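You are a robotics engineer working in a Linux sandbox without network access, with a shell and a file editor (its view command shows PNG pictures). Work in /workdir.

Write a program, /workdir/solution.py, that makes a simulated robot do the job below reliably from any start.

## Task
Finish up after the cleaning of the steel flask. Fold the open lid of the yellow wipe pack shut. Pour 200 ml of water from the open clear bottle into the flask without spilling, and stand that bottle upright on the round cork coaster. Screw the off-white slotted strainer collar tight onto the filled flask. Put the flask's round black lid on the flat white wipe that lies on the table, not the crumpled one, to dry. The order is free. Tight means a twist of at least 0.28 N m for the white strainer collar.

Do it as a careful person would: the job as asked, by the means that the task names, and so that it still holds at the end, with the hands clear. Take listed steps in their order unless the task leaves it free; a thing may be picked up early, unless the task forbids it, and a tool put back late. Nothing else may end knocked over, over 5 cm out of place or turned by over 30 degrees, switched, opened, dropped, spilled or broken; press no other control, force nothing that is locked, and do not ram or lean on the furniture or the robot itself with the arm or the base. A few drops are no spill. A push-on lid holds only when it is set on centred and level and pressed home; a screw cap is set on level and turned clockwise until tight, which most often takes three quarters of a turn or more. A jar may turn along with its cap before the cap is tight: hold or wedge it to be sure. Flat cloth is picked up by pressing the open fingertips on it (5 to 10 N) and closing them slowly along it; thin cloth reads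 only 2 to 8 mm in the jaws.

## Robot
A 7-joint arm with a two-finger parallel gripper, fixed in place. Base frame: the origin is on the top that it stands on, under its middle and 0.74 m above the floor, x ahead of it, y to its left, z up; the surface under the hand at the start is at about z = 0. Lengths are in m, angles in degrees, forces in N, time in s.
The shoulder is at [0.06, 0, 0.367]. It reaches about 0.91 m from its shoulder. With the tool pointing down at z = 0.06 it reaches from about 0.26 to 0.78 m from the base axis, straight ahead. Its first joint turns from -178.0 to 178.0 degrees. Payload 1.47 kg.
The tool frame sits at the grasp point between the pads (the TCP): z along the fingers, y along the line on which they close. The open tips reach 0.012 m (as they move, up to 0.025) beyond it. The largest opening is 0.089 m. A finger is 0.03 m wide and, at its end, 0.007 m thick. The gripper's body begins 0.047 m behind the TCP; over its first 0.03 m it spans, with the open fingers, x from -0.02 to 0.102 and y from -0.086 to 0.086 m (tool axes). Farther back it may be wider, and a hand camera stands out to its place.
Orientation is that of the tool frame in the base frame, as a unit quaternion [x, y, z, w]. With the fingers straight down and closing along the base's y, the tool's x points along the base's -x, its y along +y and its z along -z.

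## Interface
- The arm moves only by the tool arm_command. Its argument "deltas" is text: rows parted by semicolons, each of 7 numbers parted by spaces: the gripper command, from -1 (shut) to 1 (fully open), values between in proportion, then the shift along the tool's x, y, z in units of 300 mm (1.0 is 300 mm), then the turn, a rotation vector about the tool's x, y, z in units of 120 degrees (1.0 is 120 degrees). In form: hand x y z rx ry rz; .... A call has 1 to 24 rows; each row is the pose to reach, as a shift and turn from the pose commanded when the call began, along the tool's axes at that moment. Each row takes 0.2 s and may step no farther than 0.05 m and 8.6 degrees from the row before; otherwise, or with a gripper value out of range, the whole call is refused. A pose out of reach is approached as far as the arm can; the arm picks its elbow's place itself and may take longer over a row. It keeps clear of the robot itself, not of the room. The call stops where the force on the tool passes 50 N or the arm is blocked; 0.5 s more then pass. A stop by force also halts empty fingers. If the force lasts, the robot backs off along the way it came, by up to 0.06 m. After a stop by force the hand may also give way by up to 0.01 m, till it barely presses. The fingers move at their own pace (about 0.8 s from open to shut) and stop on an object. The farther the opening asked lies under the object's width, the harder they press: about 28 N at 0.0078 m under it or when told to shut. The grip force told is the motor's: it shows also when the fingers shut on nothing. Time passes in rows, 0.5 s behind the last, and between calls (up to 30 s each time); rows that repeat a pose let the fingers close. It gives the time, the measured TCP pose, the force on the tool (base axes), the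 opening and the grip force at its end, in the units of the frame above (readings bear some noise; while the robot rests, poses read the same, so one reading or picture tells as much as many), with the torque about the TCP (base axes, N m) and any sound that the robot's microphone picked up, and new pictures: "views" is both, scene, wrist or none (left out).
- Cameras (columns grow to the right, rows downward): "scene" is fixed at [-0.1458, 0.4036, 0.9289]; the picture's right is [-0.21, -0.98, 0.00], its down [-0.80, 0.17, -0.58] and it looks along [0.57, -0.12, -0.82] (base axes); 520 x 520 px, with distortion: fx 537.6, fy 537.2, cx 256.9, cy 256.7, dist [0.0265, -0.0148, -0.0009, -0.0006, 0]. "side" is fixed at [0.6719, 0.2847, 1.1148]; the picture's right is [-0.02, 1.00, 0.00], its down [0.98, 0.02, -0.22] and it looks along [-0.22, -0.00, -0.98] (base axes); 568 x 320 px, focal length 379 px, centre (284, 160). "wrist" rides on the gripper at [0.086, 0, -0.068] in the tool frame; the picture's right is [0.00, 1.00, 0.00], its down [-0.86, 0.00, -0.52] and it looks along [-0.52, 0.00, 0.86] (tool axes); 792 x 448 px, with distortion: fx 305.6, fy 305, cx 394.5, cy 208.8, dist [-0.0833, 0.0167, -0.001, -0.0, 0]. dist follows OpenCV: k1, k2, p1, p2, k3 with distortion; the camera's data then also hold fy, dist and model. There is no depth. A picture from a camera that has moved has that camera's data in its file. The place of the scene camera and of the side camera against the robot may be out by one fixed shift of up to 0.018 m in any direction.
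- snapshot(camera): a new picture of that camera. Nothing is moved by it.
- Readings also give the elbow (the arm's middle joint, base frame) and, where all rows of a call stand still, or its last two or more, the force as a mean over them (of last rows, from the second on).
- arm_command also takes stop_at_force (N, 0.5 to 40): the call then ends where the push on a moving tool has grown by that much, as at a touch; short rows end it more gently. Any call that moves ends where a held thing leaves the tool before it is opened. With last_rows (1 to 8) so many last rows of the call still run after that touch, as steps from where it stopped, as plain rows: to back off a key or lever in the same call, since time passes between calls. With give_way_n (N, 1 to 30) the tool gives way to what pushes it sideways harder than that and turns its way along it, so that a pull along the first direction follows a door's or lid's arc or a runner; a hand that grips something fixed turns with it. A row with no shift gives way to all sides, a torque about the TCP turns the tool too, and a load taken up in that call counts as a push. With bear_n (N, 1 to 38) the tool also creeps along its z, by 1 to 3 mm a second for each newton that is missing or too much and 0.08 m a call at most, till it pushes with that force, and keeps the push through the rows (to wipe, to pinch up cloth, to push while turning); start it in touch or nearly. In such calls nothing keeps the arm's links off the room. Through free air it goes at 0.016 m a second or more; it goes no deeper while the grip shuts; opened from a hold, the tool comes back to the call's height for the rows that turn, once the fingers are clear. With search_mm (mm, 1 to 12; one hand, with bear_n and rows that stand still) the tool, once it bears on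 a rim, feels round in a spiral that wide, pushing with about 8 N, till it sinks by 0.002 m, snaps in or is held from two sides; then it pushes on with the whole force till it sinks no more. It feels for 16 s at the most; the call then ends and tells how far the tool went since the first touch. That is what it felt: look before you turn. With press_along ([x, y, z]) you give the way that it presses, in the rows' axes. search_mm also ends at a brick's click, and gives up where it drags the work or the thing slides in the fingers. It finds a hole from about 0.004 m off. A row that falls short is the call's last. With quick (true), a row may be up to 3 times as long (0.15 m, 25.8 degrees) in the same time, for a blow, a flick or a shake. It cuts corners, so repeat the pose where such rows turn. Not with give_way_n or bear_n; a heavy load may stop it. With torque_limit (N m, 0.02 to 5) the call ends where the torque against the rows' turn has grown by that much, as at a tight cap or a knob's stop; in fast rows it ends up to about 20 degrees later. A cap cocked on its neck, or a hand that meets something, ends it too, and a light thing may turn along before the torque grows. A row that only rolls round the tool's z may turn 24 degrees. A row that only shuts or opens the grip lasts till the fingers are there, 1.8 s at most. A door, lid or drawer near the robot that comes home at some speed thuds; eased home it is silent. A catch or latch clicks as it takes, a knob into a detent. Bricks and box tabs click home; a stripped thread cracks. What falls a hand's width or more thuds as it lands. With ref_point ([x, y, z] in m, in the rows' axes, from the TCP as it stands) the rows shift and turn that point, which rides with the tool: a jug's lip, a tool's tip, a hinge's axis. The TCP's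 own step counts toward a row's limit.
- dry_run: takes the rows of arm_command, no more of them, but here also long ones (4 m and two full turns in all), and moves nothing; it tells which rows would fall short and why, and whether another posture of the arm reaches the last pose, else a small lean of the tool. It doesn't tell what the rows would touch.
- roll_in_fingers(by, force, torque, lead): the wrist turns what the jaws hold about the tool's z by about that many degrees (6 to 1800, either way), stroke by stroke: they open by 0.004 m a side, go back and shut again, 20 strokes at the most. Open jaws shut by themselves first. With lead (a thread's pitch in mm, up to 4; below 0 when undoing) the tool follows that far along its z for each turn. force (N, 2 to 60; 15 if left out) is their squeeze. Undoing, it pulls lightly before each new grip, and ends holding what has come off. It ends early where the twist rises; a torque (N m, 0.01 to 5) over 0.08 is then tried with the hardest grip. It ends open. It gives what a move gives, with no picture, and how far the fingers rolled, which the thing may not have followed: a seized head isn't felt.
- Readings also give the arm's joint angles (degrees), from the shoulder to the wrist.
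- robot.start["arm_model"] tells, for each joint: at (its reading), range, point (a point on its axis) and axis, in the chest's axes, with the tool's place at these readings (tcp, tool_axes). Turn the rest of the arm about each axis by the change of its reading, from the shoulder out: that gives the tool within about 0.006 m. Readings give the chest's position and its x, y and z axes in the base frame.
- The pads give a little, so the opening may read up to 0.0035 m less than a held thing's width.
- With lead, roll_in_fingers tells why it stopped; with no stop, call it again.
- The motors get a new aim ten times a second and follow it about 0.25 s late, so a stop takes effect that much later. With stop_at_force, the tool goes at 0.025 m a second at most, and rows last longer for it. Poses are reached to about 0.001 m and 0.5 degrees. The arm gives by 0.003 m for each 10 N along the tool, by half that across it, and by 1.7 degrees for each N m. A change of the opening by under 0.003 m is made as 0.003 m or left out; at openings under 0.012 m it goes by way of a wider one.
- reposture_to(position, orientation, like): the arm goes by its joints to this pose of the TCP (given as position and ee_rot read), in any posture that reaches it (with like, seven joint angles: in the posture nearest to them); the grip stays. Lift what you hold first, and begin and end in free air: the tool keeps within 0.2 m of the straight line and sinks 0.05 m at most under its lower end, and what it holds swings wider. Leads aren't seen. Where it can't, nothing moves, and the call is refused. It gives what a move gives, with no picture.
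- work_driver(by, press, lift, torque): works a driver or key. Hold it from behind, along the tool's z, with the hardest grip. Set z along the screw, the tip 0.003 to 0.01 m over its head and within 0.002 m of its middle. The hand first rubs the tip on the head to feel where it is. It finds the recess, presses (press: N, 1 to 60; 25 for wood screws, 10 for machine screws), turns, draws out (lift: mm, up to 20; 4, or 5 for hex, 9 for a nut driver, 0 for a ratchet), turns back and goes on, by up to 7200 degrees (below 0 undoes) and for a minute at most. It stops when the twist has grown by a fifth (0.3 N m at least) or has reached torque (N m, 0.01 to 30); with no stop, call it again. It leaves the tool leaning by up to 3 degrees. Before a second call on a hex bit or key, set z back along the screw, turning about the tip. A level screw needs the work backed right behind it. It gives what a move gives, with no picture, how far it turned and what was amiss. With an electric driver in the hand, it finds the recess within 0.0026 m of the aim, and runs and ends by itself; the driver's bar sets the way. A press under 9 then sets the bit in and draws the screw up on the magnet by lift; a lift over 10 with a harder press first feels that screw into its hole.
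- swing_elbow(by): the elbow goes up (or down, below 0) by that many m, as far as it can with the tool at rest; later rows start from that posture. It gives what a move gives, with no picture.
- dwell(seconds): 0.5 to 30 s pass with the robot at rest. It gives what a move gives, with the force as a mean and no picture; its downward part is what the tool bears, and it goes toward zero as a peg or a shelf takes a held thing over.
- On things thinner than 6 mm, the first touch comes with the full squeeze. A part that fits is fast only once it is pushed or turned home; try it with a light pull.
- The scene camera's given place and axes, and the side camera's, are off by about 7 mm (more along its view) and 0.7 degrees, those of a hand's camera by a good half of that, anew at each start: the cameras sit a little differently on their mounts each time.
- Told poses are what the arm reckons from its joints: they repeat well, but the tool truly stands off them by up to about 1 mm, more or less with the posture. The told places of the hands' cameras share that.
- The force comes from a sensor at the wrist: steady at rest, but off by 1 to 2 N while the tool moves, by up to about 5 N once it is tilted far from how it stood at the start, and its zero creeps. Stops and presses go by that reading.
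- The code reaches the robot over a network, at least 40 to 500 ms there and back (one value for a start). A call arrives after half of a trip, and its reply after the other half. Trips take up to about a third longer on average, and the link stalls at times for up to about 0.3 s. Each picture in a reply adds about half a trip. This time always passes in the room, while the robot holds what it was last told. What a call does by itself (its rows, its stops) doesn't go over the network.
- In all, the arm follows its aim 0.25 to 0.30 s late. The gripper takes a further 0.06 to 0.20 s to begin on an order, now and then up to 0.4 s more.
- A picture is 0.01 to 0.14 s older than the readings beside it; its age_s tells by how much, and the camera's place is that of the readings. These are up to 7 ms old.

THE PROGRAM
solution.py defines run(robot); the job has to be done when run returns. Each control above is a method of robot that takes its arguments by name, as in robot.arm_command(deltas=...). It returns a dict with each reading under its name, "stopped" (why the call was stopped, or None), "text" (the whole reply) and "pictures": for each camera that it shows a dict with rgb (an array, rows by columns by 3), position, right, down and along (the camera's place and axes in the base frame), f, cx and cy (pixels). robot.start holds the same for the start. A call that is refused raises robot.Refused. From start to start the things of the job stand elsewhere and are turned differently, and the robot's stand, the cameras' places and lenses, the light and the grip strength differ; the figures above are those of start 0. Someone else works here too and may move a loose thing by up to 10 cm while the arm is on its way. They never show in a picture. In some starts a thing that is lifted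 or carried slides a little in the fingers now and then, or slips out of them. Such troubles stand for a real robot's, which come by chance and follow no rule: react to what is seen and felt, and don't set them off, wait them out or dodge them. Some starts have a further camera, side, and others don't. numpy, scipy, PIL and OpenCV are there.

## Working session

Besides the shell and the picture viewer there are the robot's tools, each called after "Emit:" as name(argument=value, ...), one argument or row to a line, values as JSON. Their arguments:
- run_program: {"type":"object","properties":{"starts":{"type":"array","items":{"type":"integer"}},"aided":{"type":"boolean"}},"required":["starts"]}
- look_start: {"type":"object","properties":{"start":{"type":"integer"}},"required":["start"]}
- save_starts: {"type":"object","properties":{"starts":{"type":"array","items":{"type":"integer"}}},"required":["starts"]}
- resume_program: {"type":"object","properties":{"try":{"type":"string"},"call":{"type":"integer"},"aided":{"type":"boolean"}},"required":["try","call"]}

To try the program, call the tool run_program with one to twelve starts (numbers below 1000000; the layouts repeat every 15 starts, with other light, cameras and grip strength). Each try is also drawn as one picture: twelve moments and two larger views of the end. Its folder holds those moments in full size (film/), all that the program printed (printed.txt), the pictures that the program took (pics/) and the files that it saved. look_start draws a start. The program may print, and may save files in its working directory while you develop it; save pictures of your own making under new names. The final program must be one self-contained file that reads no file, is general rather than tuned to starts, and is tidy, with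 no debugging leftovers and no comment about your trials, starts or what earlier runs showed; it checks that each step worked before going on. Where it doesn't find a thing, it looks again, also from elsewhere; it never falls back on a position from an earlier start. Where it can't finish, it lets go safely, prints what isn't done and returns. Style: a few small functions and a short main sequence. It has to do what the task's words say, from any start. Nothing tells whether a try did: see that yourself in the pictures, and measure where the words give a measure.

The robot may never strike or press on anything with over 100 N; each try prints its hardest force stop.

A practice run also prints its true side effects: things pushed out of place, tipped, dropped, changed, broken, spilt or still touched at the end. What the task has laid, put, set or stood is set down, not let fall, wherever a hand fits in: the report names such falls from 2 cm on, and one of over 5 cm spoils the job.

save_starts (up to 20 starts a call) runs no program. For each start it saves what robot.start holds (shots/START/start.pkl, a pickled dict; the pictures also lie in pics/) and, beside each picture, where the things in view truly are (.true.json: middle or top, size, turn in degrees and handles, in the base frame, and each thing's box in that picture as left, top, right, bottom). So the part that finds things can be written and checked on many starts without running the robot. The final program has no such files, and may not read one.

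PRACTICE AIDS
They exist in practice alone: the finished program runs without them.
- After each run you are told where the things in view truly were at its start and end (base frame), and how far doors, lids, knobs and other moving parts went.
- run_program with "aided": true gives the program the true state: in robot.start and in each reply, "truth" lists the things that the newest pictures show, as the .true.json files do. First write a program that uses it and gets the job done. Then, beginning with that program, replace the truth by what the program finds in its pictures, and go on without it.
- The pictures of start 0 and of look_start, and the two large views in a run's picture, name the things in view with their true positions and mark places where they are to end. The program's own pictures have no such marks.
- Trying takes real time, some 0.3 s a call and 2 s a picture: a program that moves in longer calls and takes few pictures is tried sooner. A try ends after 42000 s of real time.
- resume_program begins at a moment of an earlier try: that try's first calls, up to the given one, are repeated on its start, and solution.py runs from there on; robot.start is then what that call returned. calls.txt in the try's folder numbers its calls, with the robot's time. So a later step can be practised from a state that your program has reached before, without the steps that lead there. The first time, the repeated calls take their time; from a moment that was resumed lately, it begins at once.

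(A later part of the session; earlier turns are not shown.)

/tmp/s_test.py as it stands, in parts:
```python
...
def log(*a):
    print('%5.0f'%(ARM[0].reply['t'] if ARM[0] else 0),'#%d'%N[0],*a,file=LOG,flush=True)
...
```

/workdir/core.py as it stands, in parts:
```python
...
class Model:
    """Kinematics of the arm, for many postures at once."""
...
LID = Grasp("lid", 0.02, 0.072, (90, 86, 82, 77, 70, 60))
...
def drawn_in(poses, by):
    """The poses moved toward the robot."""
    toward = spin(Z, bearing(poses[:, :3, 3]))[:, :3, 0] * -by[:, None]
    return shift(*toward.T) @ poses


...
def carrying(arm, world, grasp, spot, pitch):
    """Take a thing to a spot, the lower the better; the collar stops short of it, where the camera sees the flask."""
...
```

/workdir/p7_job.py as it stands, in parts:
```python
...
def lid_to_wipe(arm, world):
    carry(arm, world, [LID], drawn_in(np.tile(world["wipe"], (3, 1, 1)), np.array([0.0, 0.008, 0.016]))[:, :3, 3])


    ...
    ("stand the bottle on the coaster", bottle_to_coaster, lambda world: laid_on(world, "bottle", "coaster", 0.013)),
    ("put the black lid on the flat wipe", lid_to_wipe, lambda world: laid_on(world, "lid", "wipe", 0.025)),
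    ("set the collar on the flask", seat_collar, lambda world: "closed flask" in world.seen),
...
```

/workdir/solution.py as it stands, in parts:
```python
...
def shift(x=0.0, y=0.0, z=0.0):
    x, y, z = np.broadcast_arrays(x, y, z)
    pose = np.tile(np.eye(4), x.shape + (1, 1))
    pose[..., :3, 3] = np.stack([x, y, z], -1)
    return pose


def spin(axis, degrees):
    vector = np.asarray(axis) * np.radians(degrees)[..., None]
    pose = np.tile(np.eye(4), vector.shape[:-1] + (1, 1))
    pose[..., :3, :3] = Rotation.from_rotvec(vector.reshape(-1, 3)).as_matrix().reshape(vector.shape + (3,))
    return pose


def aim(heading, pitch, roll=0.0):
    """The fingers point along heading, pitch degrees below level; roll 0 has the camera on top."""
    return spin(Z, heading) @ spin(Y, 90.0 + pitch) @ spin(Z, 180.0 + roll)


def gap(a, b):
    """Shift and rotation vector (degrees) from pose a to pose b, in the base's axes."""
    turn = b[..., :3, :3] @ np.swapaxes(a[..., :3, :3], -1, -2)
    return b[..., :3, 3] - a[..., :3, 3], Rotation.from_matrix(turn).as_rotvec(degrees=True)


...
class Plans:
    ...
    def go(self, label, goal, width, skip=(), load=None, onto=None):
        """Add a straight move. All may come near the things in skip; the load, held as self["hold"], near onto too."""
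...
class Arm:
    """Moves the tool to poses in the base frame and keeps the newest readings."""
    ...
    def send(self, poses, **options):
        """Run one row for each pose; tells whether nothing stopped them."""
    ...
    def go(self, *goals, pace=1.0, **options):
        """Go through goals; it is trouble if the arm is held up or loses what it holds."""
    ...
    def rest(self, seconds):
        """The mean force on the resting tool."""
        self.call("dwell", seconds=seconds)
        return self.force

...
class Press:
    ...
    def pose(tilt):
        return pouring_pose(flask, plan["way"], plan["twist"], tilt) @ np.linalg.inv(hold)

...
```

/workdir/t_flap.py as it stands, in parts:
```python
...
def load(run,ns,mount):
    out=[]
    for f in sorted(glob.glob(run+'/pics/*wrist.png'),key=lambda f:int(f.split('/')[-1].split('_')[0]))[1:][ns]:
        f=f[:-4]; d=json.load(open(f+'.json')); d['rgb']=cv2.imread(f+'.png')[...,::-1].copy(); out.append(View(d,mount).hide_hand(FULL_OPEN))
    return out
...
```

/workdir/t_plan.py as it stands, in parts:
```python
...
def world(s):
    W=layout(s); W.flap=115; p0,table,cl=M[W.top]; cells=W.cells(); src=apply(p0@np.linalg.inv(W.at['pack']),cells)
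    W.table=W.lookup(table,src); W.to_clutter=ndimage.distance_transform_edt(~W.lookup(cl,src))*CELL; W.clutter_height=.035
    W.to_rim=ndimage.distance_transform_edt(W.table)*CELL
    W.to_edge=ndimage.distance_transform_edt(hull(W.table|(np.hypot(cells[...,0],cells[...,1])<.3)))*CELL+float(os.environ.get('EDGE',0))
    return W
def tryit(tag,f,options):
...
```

View /workdir/runs/036_start138/pics/830_wrist.png

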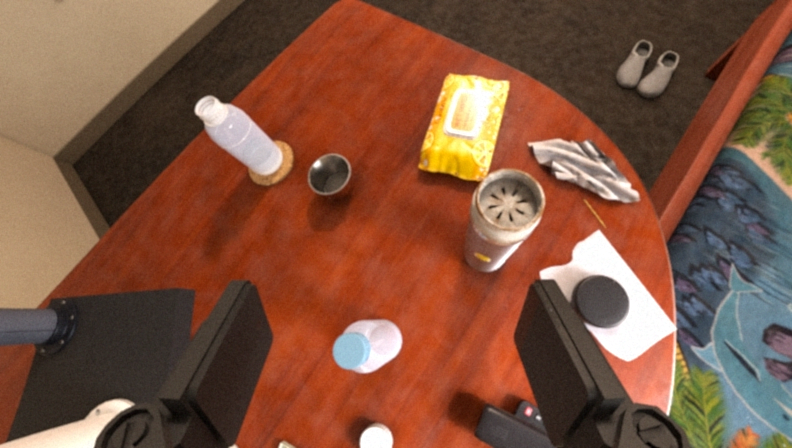

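```bash
cd /workdir && cat t_lid.py; echo ----; cat devtools.py; echo ---; cat t_plan.py; ls shots | tr '\n' ' '
```

```text
from t_plan import *
for s in map(int,sys.argv[1:]):
    W=world(s); a=types.SimpleNamespace(model=Model(pickle.load(open(f'shots/{s}/start.pkl','rb')))); W.flap=0; W.at['bottle']=W['coaster']
    for d in (0,.012):
        print(s,d,end=' '); tryit('lid',lambda p:carrying(a,W,LID,p,drawn_in(W['wipe'][None],np.array([d]))[0,:3,3],None),(90,86,82,77,70,60)); print()
----
from p3_arm import *
import json, pickle
NAMES={'steel flask':'flask','water bottle':'bottle','frosted bottle':'capped bottle','white strainer collar':'collar','black flask lid':'lid','steel cup':'cup','coaster':'coaster','folded wipe':'wipe'}
def layout(s):
    """true world of a layout from the saved truth (fixed things follow the pack)"""
    from truth import truth
    T=truth(s%15); w=World(T["steel flask"]["foot_top_z"][0])
    L=T['wipe pack lid']; ax=np.array(L['axis']); u=np.array([-ax[1],ax[0]]); u/=np.linalg.norm(u)
    yaw=np.degrees(np.arctan2(u[1],u[0])); c=np.array(L['pivot'][:2])+0.028*u
    w.at['pack']=shift(c[0],c[1],w.top)@spin(Z,yaw)
    p0=shift(0.582+0.028*.9207,0.485-0.028*.3903,0)@spin(Z,-22.97)
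    w.rel=w.at['pack']@np.linalg.inv(p0)
    for n,p in (('collar',(0.467,0.269)),('cup',(0.363,0.394)),('capped bottle',(0.428,0.123))):
        w.at[n]=shift(*(w.rel@(*p,0,1))[:3])
    for k,n in NAMES.items():
        if k in T: w.at[n]=shift(*T[k]['centre'][:2],w.top)
    w.seen=set(w.at); return w
def brief(r,tag=''):
    print(tag,'t',r['t'],'p',r['position'],'F',r.get('mean force',r['contact_force']),'T',r['wrist_torque'],'w',r['width'],'ff',r['finger_force'],{k:v for k,v in r.items() if k not in ('t','position','mean force','contact_force','wrist_torque','width','finger_force','joint angles','elbow','text','truth','pictures','ee_rot','chest position','chest axes','stops so far',"joints allow a turn about the tool's z of") and v is not None},flush=True)
def tr(r,*names):
    for t in r.get('truth',[]):
        if any(n in t['name'] for n in names): print('   ',{k:v for k,v in t.items() if k not in('box','size')})
def get(r,name):
    for t in r.get('truth',[]):
        if t['name']==name: return t
    return {}
def yaw(pose): return np.degrees(np.arctan2(pose[1,1],pose[0,1]))
def resume(robot,s):
    import os
    here=os.getcwd(); os.chdir('/workdir'); W=layout(s); os.chdir(here)
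    if 'arm_model' not in robot.start: robot.start['arm_model']=pickle.load(open(f'/workdir/shots/{s%15}/start.pkl','rb'))['arm_model']
    return Arm(robot),W
---
from devtools import *
from p6_moves import *
import sys,time,types,os
M=pickle.load(open('v/maps.pkl','rb'))
def world(s):
    W=layout(s); W.flap=115; p0,table,cl=M[W.top]; cells=W.cells(); src=apply(p0@np.linalg.inv(W.at['pack']),cells)
    W.table=W.lookup(table,src); W.to_clutter=ndimage.distance_transform_edt(~W.lookup(cl,src))*CELL; W.clutter_height=.035
    W.to_rim=ndimage.distance_transform_edt(W.table)*CELL
    W.to_edge=ndimage.distance_transform_edt(hull(W.table|(np.hypot(cells[...,0],cells[...,1])<.3)))*CELL+float(os.environ.get('EDGE',0))
    return W
def tryit(tag,f,options):
    t=time.time(); out=[]; best=None
    for o in options:
        try:
            P=f(o); b=P.best(); out.append(f'{o if np.isscalar(o) else ""}:{len(P)}c{b["cost"]:.1f}'+(f'h{(b["via"]-b["down"])[2,3]:.2f}' if "via" in b else ''))
            if best is None or b['cost']<best['cost']: best=b
            if b['cost']<2.5+.5*len([x for x in out if 'F' not in x]): break
        except Trouble as e:
            import traceback; fr=[x for x in traceback.extract_tb(e.__traceback__) if 'p6_' in x.filename][-1]
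            out.append(f'{o if np.isscalar(o) else ""}:F{fr.lineno}')
    print(tag,*out,f'{time.time()-t:.0f}s',end=' | ',flush=True); return best
def check(W,a):
    tryit('fold',lambda o:folding(a,W),[0]); W.flap=0
    tryit('pour',lambda p:pouring(a,W,p),BY_WAIST.pitches)
    tryit('coaster',lambda p:carrying(a,W,BY_NECK,W['coaster'][:3,3]+.006*Z,p),BY_NECK.pitches); W.at['bottle']=W['coaster']
    tryit('lid',lambda p:carrying(a,W,LID,W['wipe'][:3,3],p),LID.pitches); W.at['lid']=W['wipe']
    if not reached_from_above(a.model,W['flask'][None,:3,3],.01)[0]:
        b=tryit('MOVE',lambda o:carrying(a,W,FLASK,o[0],o[1]),product(nearer_spots(a.model,W),FLASK.pitches))
        if b: old=W['flask']; W.at['flask']=shift(*(b['down']@b['hold'])[:3,3]); print((W['flask']-old)[:2,3].round(2),end=' ')
    tryit('collar',lambda p:carrying(a,W,COLLAR,W['flask'][:3,3]+.202*Z,p),COLLAR.pitches)
    W.at['closed flask']=W.at.pop('flask'); W.at.pop('collar'); W.seen.add('closed flask')
    tryit('screw',lambda o:screwing(a,W),[0])
    print()
if __name__=='__main__':
  for s in map(int,sys.argv[1:]):
    W=world(s); a=types.SimpleNamespace(model=Model(pickle.load(open(f'shots/{s}/start.pkl','rb')))); print(s,end=': '); check(W,a)
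0 1 10 11 12 13 14 15 16 17 18 19 2 3 4 5 6 7 71 8 9 
```

```bash
cd /workdir && cat > t_lid2.py <<'E'
from t_plan import *
for s in map(int,sys.argv[1:]):
    W=world(s); a=types.SimpleNamespace(model=Model(pickle.load(open(f'shots/{s}/start.pkl','rb')))); W.flap=0; W.at['bottle']=W['coaster']
    for d in ((0,-.05) if W.top<.1 else (0,)):
        print(s,d,W['wipe'][:2,3].round(2),end=' '); tryit('lid',lambda p:carrying(a,W,LID,drawn_in(W['wipe'][None],np.array([d]))[0,:3,3],p),LID.pitches); print()
E
(timeout 550 python3 t_lid2.py 0 3 4 5 1 2 6 7 > v/l1.txt 2>&1 &) ; timeout 550 python3 t_lid2.py 11 12 13 14 8 9 10 > v/l2.txt 2>&1; sleep 20; cat v/l1.txt v/l2.txt
```

```text
0 0 [0.77 0.16] lid 90:F97 86:465c5.3h0.02 82:468c5.0h0.02 77:475c3.6h0.02 16s | 
0 -0.05 [0.77 0.16] lid 90:F96 86:F96 82:F96 77:F96 70:F96 60:F96 20s | 
3 0 [0.77 0.16] lid 90:F61 86:430c10.3h0.05 82:428c9.7h0.19 77:F61 70:F61 60:F61 5s | 
3 -0.05 [0.77 0.16] lid 90:F61 86:F96 82:F96 77:F61 70:F61 60:F61 4s | 
4 0 [0.73 0.12] lid 90:F61 86:446c7.3h0.03 82:445c7.0h0.02 77:462c4.7h0.02 70:421c4.0h0.02 14s | 
4 -0.05 [0.73 0.12] lid 90:F61 86:F96 82:F96 77:F96 70:F96 60:F96 13s | 
5 0 [0.77 0.16] lid 90:F97 86:450c8.0h0.02 82:452c6.8h0.02 77:455c7.1h0.14 70:448c6.4h0.07 60:475c5.5h0.02 15s | 
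5 -0.05 [0.77 0.16] lid 90:F96 86:F96 82:F96 77:F96 70:F96 60:F96 12s | 
1 0 [0.32 0.2 ] lid 90:449c1.8h0.02 5s | 
2 0 [ 0.36 -0.08] lid 90:421c1.5h0.02 5s | 
6 0 [0.32 0.2 ] lid 90:453c2.4h0.02 5s | 
7 0 [ 0.43 -0.01] lid 90:396c1.4h0.02 5s | 
11 0 [0.77 0.08] lid 90:398c3.7h0.02 86:447c5.2h0.08 82:460c4.5h0.02 77:452c3.7h0.02 14s | 
11 -0.05 [0.77 0.08] lid 90:F96 86:F96 82:F96 77:F96 70:F96 60:F96 16s | 
12 0 [0.77 0.16] lid 90:F97 86:457c5.7h0.02 82:470c4.9h0.03 77:475c4.1h0.02 70:467c2.8h0.02 21s | 
12 -0.05 [0.77 0.16] lid 90:F96 86:F96 82:F96 77:F96 70:F96 60:F96 19s | 
13 0 [0.73 0.12] lid 90:F61 86:426c6.7h0.02 82:426c5.7h0.05 77:401c4.1h0.02 70:403c4.2h0.02 12s | 
13 -0.05 [0.73 0.12] lid 90:F61 86:F96 82:F96 77:F96 70:F96 60:F96 12s | 
14 0 [0.8  0.12] lid 90:F96 86:F96 82:F97 77:447c4.7h0.05 70:432c3.8h0.07 60:423c4.9h0.03 18s | 
14 -0.05 [0.8  0.12] lid 90:F96 86:F96 82:F96 77:F96 70:F96 60:F96 16s | 
8 0 [0.32 0.2 ] lid 90:476c1.5h0.02 5s | 
9 0 [ 0.29 -0.23] lid 90:225c1.7h0.03 5s | 
10 0 [0.32 0.2 ] lid 90:463c1.3h0.02 6s | 
```

```bash
cd /workdir && cat > t_dose.py <<'E'
import glob,re,numpy as np
rows=[]
for f in sorted(glob.glob('runs/03[0-5]_*/log.txt')):
    L=[l for l in open(f) if re.search('WEIGHT|TIP from|pour end|slide bottle',l)]
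    n=0
    for i,l in enumerate(L):
        m=re.search(r'TIP from (\S+) to (\S+) tilt (\S+) twist (\S+)',l)
        if m:
            n+=1
            try:
                j=next(k for k in range(i,len(L)) if 'WEIGHT' in L[k]); e=next(k for k in range(i,j) if 'pour end' in L[k])
            except StopIteration: continue
            w=float(L[j].split()[-1]); th=float(re.search(r'by hold (\S+)',L[e]).group(1))
            rows.append((f.split('/')[1],n,*map(float,m.groups()),th,w))
for r in sorted(rows,key=lambda r:r[3]): print(*r,'resid %.1f'%(r[-1]-r[3]))
A=np.array([r[2:] for r in rows if r[1]==1]); res=A[:,-1]-A[:,1]
print(len(A),res.mean(),res.std(), np.polyfit(A[:,1],res,1))
E
python3 t_dose.py
```

```text
030_start80 1 279.4 77.4 96.66 74.0 97.0 72.2 resid -5.2
030_start79 1 287.8 85.8 95.65 75.0 95.69 91.8 resid 6.0
035_start131 1 290.1 86.1 95.62 75.0 95.89 81.5 resid -4.6
030_start76 1 289.6 87.6 95.49 75.0 95.32 87.6 resid 0.0
031_start90 1 291.4 89.4 95.33 74.0 95.43 82.3 resid -7.1
035_start130 1 293.8 89.8 95.29 -74.0 95.18 91.2 resid 1.4
031_start103 2 114.8 93.3 94.97 -75.0 94.53 107.6 resid 14.3
035_start122 1 298.1 94.1 94.9 -77.0 95.34 84.0 resid -10.1
031_start103 1 299.3 97.3 94.61 -75.0 94.17 114.8 resid 17.5
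031_start92 1 305.0 103.0 94.09 -74.0 94.34 104.0 resid 1.0
030_start82 1 306.2 104.2 93.98 -74.0 93.72 102.1 resid -2.1
031_start93 1 306.9 104.9 93.93 77.0 94.02 97.6 resid -7.3
035_start120 1 309.5 105.5 93.89 76.0 94.27 95.4 resid -10.1
031_start97 1 311.2 109.2 93.6 -76.0 93.37 115.9 resid 6.7
035_start129 1 313.7 109.7 93.56 74.0 93.37 122.6 resid 12.9
031_start91 1 311.8 109.8 93.56 -74.0 93.96 114.0 resid 4.2
035_start127 1 315.0 111.0 93.47 -74.0 93.4 107.6 resid -3.4
031_start95 1 315.0 113.0 93.31 74.0 93.35 119.3 resid 6.3
035_start119 1 318.2 114.2 93.21 75.0 92.79 126.5 resid 12.3
035_start124 1 318.2 114.2 93.21 75.0 93.09 117.4 resid 3.2
031_start96 1 318.7 116.7 93.02 -75.0 93.14 105.9 resid -10.8
031_start100 1 324.8 122.8 92.55 -74.0 92.62 121.9 resid -0.9
031_start99 2 150.1 131.5 91.88 74.0 91.98 124.9 resid -6.6
030_start89 1 334.3 132.3 91.82 75.0 92.04 138.3 resid 6.0
030_start78 1 336.8 134.8 91.63 75.0 91.49 134.8 resid 0.0
031_start99 1 337.5 135.5 91.58 74.0 91.26 150.1 resid 14.6
030_start68 1 353.6 151.6 90.34 75.0 90.69 150.6 resid -1.0
031_start68 1 354.2 152.2 90.29 74.0 90.33 150.5 resid -1.7
030_start83 1 354.3 152.3 90.28 74.0 90.31 152.3 resid 0.0
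031_start94 1 356.1 154.1 90.14 79.0 89.73 154.5 resid 0.4
035_start128 1 368.6 164.6 89.46 -74.0 89.23 170.9 resid 6.3
030_start87 1 371.4 169.4 89.16 74.0 88.65 166.5 resid -2.9
035_start123 1 375.9 171.9 89.0 75.0 89.18 168.0 resid -3.9
035_start126 1 382.2 178.2 88.61 75.0 88.63 173.4 resid -4.8
030_start71 1 380.7 178.7 88.58 76.0 88.66 168.2 resid -10.5
035_start121 1 386.2 182.2 88.36 -75.0 88.54 181.0 resid -1.2
34 0.3294117647058833 7.096541386758709 [-0.02134248  2.96803293]
```

```bash
cd /workdir && cat >> t_dose.py <<'E'
d=A[:,4]-A[:,2]
print('tilt err mean %.2f sd %.2f'%(d.mean(),d.std()),'corr',np.corrcoef(d,res)[0,1],np.polyfit(d,res,1),'left sd',(res-np.polyval(np.polyfit(d,res,1),d)).std(), 'with -13/deg',(res+13*d).std())
E
python3 t_dose.py | tail -2; for s in 119 122 120; do grep -n -A14 "TIP from" runs/035_start$s/log.txt | cut -c1-190 | head -14; echo; done; grep -n "text" p3_arm.py | head
```

```text
34 0.3294117647058833 7.096541386758709 [-0.02134248  2.96803293]
tilt err mean 0.00 sd 0.26 corr -0.5504496739332047 [-15.27140515   0.33839494] left sd 5.924677775468641 with -13/deg 5.953097824025929
57:  333 #223 TIP from 318.2 to 114.2 tilt 93.21 twist 75
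58-  336 #225   took bottle w 0.0635 ff 27.3
59-  352 #231   slide bottle foot [-1.3  0.4  0.1] top [3.  0.4 0.1] swing 1.4 score 0.41 tilt 45.46
60-  352 #231   find flask 1 reach 0.008 score 0.61 [0.597 0.167 0.001] d [1.3 0.2 0. ]
61-  360 #236   slide bottle foot [ 0.9  0.1 -0.9] top [-1.9  0.1 -0.9] swing -0.9 score 0.41 tilt 76.82
62-  364 #239   slide bottle foot [-0.3  0.1  0.4] top [1.1 0.1 0.4] swing 0.4 score 0.40 tilt 76.74
63-  376 #243   slide bottle foot [-0.2 -0.4  0.1] top [-0.1 -0.4  0.1] swing 0.0 score 0.36 tilt 91.64
64-  384 #245   pour end: tilt by hold 92.79 T [ 0.16  0.01 -0.18] F [-1.18  0.14 -2.62]
65-  405 #254   slide bottle foot [-0.3  0.3  0.1] top [0.5 0.3 0.1] swing 0.3 score 0.38 tilt 0.81
66-  413 #256   touch True dz 0.1 z 0.0996 F [-0.7  0.3 -1.8]
67-  440 #279   touch True dz 0.7 z 0.1007 F [-1.   0.5 -1.5]
68-  468 #302   touch True dz 0.2 z 0.1002 F [-0.8  0.1 -1.4]
69-  495 #325   touch True dz 0.2 z 0.1002 F [-1.1  0.3 -1. ]
70-  504 #333 WEIGHT 126.5

57:  304 #221 TIP from 298.1 to 94.1 tilt 94.90 twist -77
58-  307 #223   took bottle w 0.0653 ff 20.7
59-  322 #229   slide bottle foot [-0.3 -0.9 -0.7] top [ 0.4 -0.9 -0.7] swing 0.2 score 0.37 tilt 44.74
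60-  322 #229   find flask 1 reach 0.008 score 0.59 [ 0.597 -0.142  0.271] d [-1.  -0.4  0. ]
61-  331 #234   slide bottle foot [ 2.7  1.2 -8.7] top [-2.2  1.2 -8.8] swing -1.6 score 0.36 tilt 77.53
62-  334 #237   slide bottle foot [-0.3  0.3 -0.4] top [ 0.   0.3 -0.4] swing 0.1 score 0.38 tilt 77.83
63-  345 #241   slide bottle foot [ 0.2 -0.  -0. ] top [ 0.2 -0.  -0. ] swing -0.0 score 0.38 tilt 93.54
64-  353 #243   pour end: tilt by hold 95.34 T [-0.41  0.16 -0.11] F [ 0.02 -0.9  -3.86]
65-  373 #252   slide bottle foot [ 0.9 -0.3  1.1] top [-0.1 -0.3  1.1] swing -0.3 score 0.31 tilt 1.45
66-  381 #254   touch True dz -8.2 z 0.3704 F [ 0.3 -1.5 -1.9]
67-  407 #277   touch True dz -0.1 z 0.3696 F [ 0.4 -1.2 -1.9]
68-  432 #300   touch True dz 0.3 z 0.3700 F [ 0.7 -1.3 -2. ]
69-  458 #323   touch True dz 0.5 z 0.3702 F [ 0.2 -1.6 -1.7]
70-  467 #331 WEIGHT 84.0

57:  362 #223 TIP from 309.5 to 105.5 tilt 93.89 twist 76
58-  366 #225   took bottle w 0.0645 ff 27.6
59-  383 #231   slide bottle foot [ 1.1  0.2 -2. ] top [ 1.1  0.2 -2. ] swing -0.0 score 0.47 tilt 45.06
60-  383 #231   find flask 1 reach 0.008 score 0.60 [0.519 0.187 0.001] d [ 0.1 -0.1  0. ]
61-  393 #236   slide bottle foot [-0.7 -0.1 -0.2] top [-0.5 -0.1 -0.2] swing 0.1 score 0.50 tilt 77.34
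62-  396 #239   slide bottle foot [0.9 0.6 0.1] top [0.7 0.6 0.1] swing -0.1 score 0.49 tilt 77.33
63-  408 #243   slide bottle foot [ 1.5 -0.3 -0.4] top [-0.1 -0.3 -0.4] swing -0.5 score 0.45 tilt 92.04
64-  417 #245   pour end: tilt by hold 94.27 T [-0.01  0.01  0.03] F [-0.17  0.81 -1.59]
65-  440 #254   slide bottle foot [-2.7 -0.7  0.2] top [ 1.2 -0.7  0.2] swing 1.3 score 0.44 tilt 0.78
66-  448 #256   touch True dz -2.2 z 0.1004 F [ 0.6  1.  -1.3]
67-  478 #279   touch True dz 0.9 z 0.1013 F [ 0.9  0.8 -0.4]
68-  508 #302   touch True dz 0.3 z 0.1007 F [0.6 0.6 0. ]
69-  539 #325   touch True dz 0.6 z 0.1010 F [ 0.8  0.8 -0.2]
70-  549 #333 WEIGHT 95.4
```

```bash
cd /workdir && cat build.py && cat > dev_tilt.py <<'E'
def run(robot):
    arm=Arm(robot)
    arm.go(shift(0.45,0.1,0.6)@aim(0.0,20.0))
    base=arm.pose
    def ang(): return gap(np.eye(4),np.linalg.inv(base)@arm.pose)[1]
    out=[]
    for a in np.arange(1,9)*1.5:
        arm.go(base@spin(Z,a),pace=0.08); e=ang()-a*Z; arm.rest(1.0); out.append(np.append(e,ang()[2]-a).round(2).tolist())
    print('1.5 steps',out); out=[]
    for a in 12+np.arange(1,11)*0.3:
        arm.go(base@spin(Z,a),pace=0.08); out.append(round(ang()[2]-a,2))
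    print('0.3 steps',out); out=[]
    for k in range(8):
        arm.send([arm.pose]*2); out.append(round(ang()[2]-15,2))
    print('0 steps',out); out=[]
    for k in range(10):
        b=ang()[2]; arm.send([arm.pose@spin(Z,0.15)]*2); out.append(round(ang()[2]-b,2))
    print('0.15 rel',out)
E
python3 build.py dev "$(cat dev_tilt.py)" && tail -22 solution.py | head -4
```

```text
import sys,glob,re
parts=[re.sub(r'^from p\d_\w+ import \*\n','',open(f).read()) for f in sorted(glob.glob('/workdir/p[0-9]_*.py'))]
src='\n\n'.join(parts)
open('/workdir/core.py','w').write(src)
if len(sys.argv)>1: src+='\n\n'+open('/workdir/dev_hooks.py').read()+'\n'+'\n'.join(sys.argv[2:])+'\n'
open('/workdir/solution.py','w').write(src); print(len(src.splitlines()),'lines')
1523 lines
        log('END real %.0f'%(time.time()-T0))
        for c in CLOSE: c['view']=dict(vars(c['view']),clear=c['view'].clear>0)
        pickle.dump(CLOSE,open('close.pkl','wb'))
```

Emit:
run_program(
  starts=[0],
  aided=true,
)

```text
start 0: the program ran to its end; ended at 65 s after 46 calls; force stops 0; side effects: none; picture: runs/037_start0/film.png
truly, at the start (base frame, m): wipe pack lid middle [0.571, 0.49, 0.075], turned to 115.0 degrees (shut 0.0, open 150.0); water bottle middle [0.62, 0.131, 0.09], turned 135.0 degrees; steel flask middle [0.519, 0.188, 0.107], turned -4.0 degrees; coaster middle [0.198, 0.331, 0.003], turned 127.0 degrees; black flask lid middle [0.686, 0.304, 0.013], turned 135.0 degrees; folded wipe middle [0.769, 0.155, 0.001], its own corners [[0.769, 0.065, 0.0], [0.677, 0.202, 0.0], [0.734, 0.228, 0.0], [0.77, 0.072, 0.001]], 63% lying open; blue bottle cap middle [0.428, 0.123, 0.159], turned 135.0 degrees
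truly, at the end (base frame, m): wipe pack lid middle [0.571, 0.49, 0.075], turned to 115.0 degrees (shut 0.0, open 150.0); water bottle middle [0.62, 0.131, 0.09], turned 135.0 degrees; steel flask middle [0.519, 0.188, 0.107], turned -4.0 degrees; coaster middle [0.198, 0.331, 0.003], turned 127.0 degrees; black flask lid middle [0.686, 0.304, 0.013], turned 135.0 degrees; folded wipe middle [0.769, 0.155, 0.001], its own corners [[0.769, 0.065, 0.0], [0.677, 0.202, 0.0], [0.734, 0.228, 0.0], [0.77, 0.072, 0.001]], 63% lying open; blue bottle cap middle [0.428, 0.123, 0.159], turned 135.0 degrees
truly, parts that move: wipe pack lid turns from 0 (shut) to 150 (open) degrees: 115 at the start, 115 to 115 on the way, 115 at the end
1.5 steps [[-0.09, 0.16, -0.17, -0.17], [0.09, -0.09, -0.14, -0.23], [-0.24, -0.34, 0.23, 0.17], [0.15, 0.14, -0.02, -0.02], [0.15, -0.11, -0.12, -0.21], [-0.18, 0.34, 0.26, 0.26], [0.08, 0.09, -0.21, -0.21], [-0.25, -0.1, 0.16, 0.16]]
0.3 steps [np.float64(0.34), np.float64(-0.2), np.float64(-0.26), np.float64(0.38), np.float64(-0.31), np.float64(0.22), np.float64(0.01), np.float64(-0.22), np.float64(-0.22), np.float64(0.37)]
0 steps [np.float64(0.28), np.float64(0.28), np.float64(0.28), np.float64(0.28), np.float64(0.28), np.float64(0.28), np.float64(0.28), np.float64(0.28)]
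0.15 rel [np.float64(0.0), np.float64(0.0), np.float64(0.63), np.float64(0.0), np.float64(0.0), np.float64(0.56), np.float64(0.0), np.float64(0.0), np.float64(0.0), np.float64(0.45)]
```

```bash
cd /workdir && sed -i 's/np.array(\[0.0, 0.008, 0.016\])/np.array([0.0, 0.004, 0.008])/; s/laid_on(world, "lid", "wipe", 0.025)/laid_on(world, "lid", "wipe", 0.02)/' p7_job.py && python3 build.py && diff solution.py old/v036/solution.py; python3 lint.py; python3 t_final.py | tail -3; mkdir -p old/v038 && cp p[0-9]_*.py solution.py old/v038/
```

```text
1425 lines
1294c1294
<     carry(arm, world, [LID], drawn_in(np.tile(world["wipe"], (3, 1, 1)), np.array([0.0, 0.004, 0.008]))[:, :3, 3])
---
>     carry(arm, world, [LID], drawn_in(np.tile(world["wipe"], (3, 1, 1)), np.array([0.0, 0.008, 0.016]))[:, :3, 3])
1389c1389
<     ("put the black lid on the flat wipe", lid_to_wipe, lambda world: laid_on(world, "lid", "wipe", 0.02)),
---
>     ("put the black lid on the flat wipe", lid_to_wipe, lambda world: laid_on(world, "lid", "wipe", 0.025)),
unused top run
unused def run
['pour 200 ml into the flask', 'stand the bottle on the coaster', 'set the collar on the flask', 'screw the collar tight']
0.43581366265111615
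[0.00380701 0.00117956 0.        ]
```

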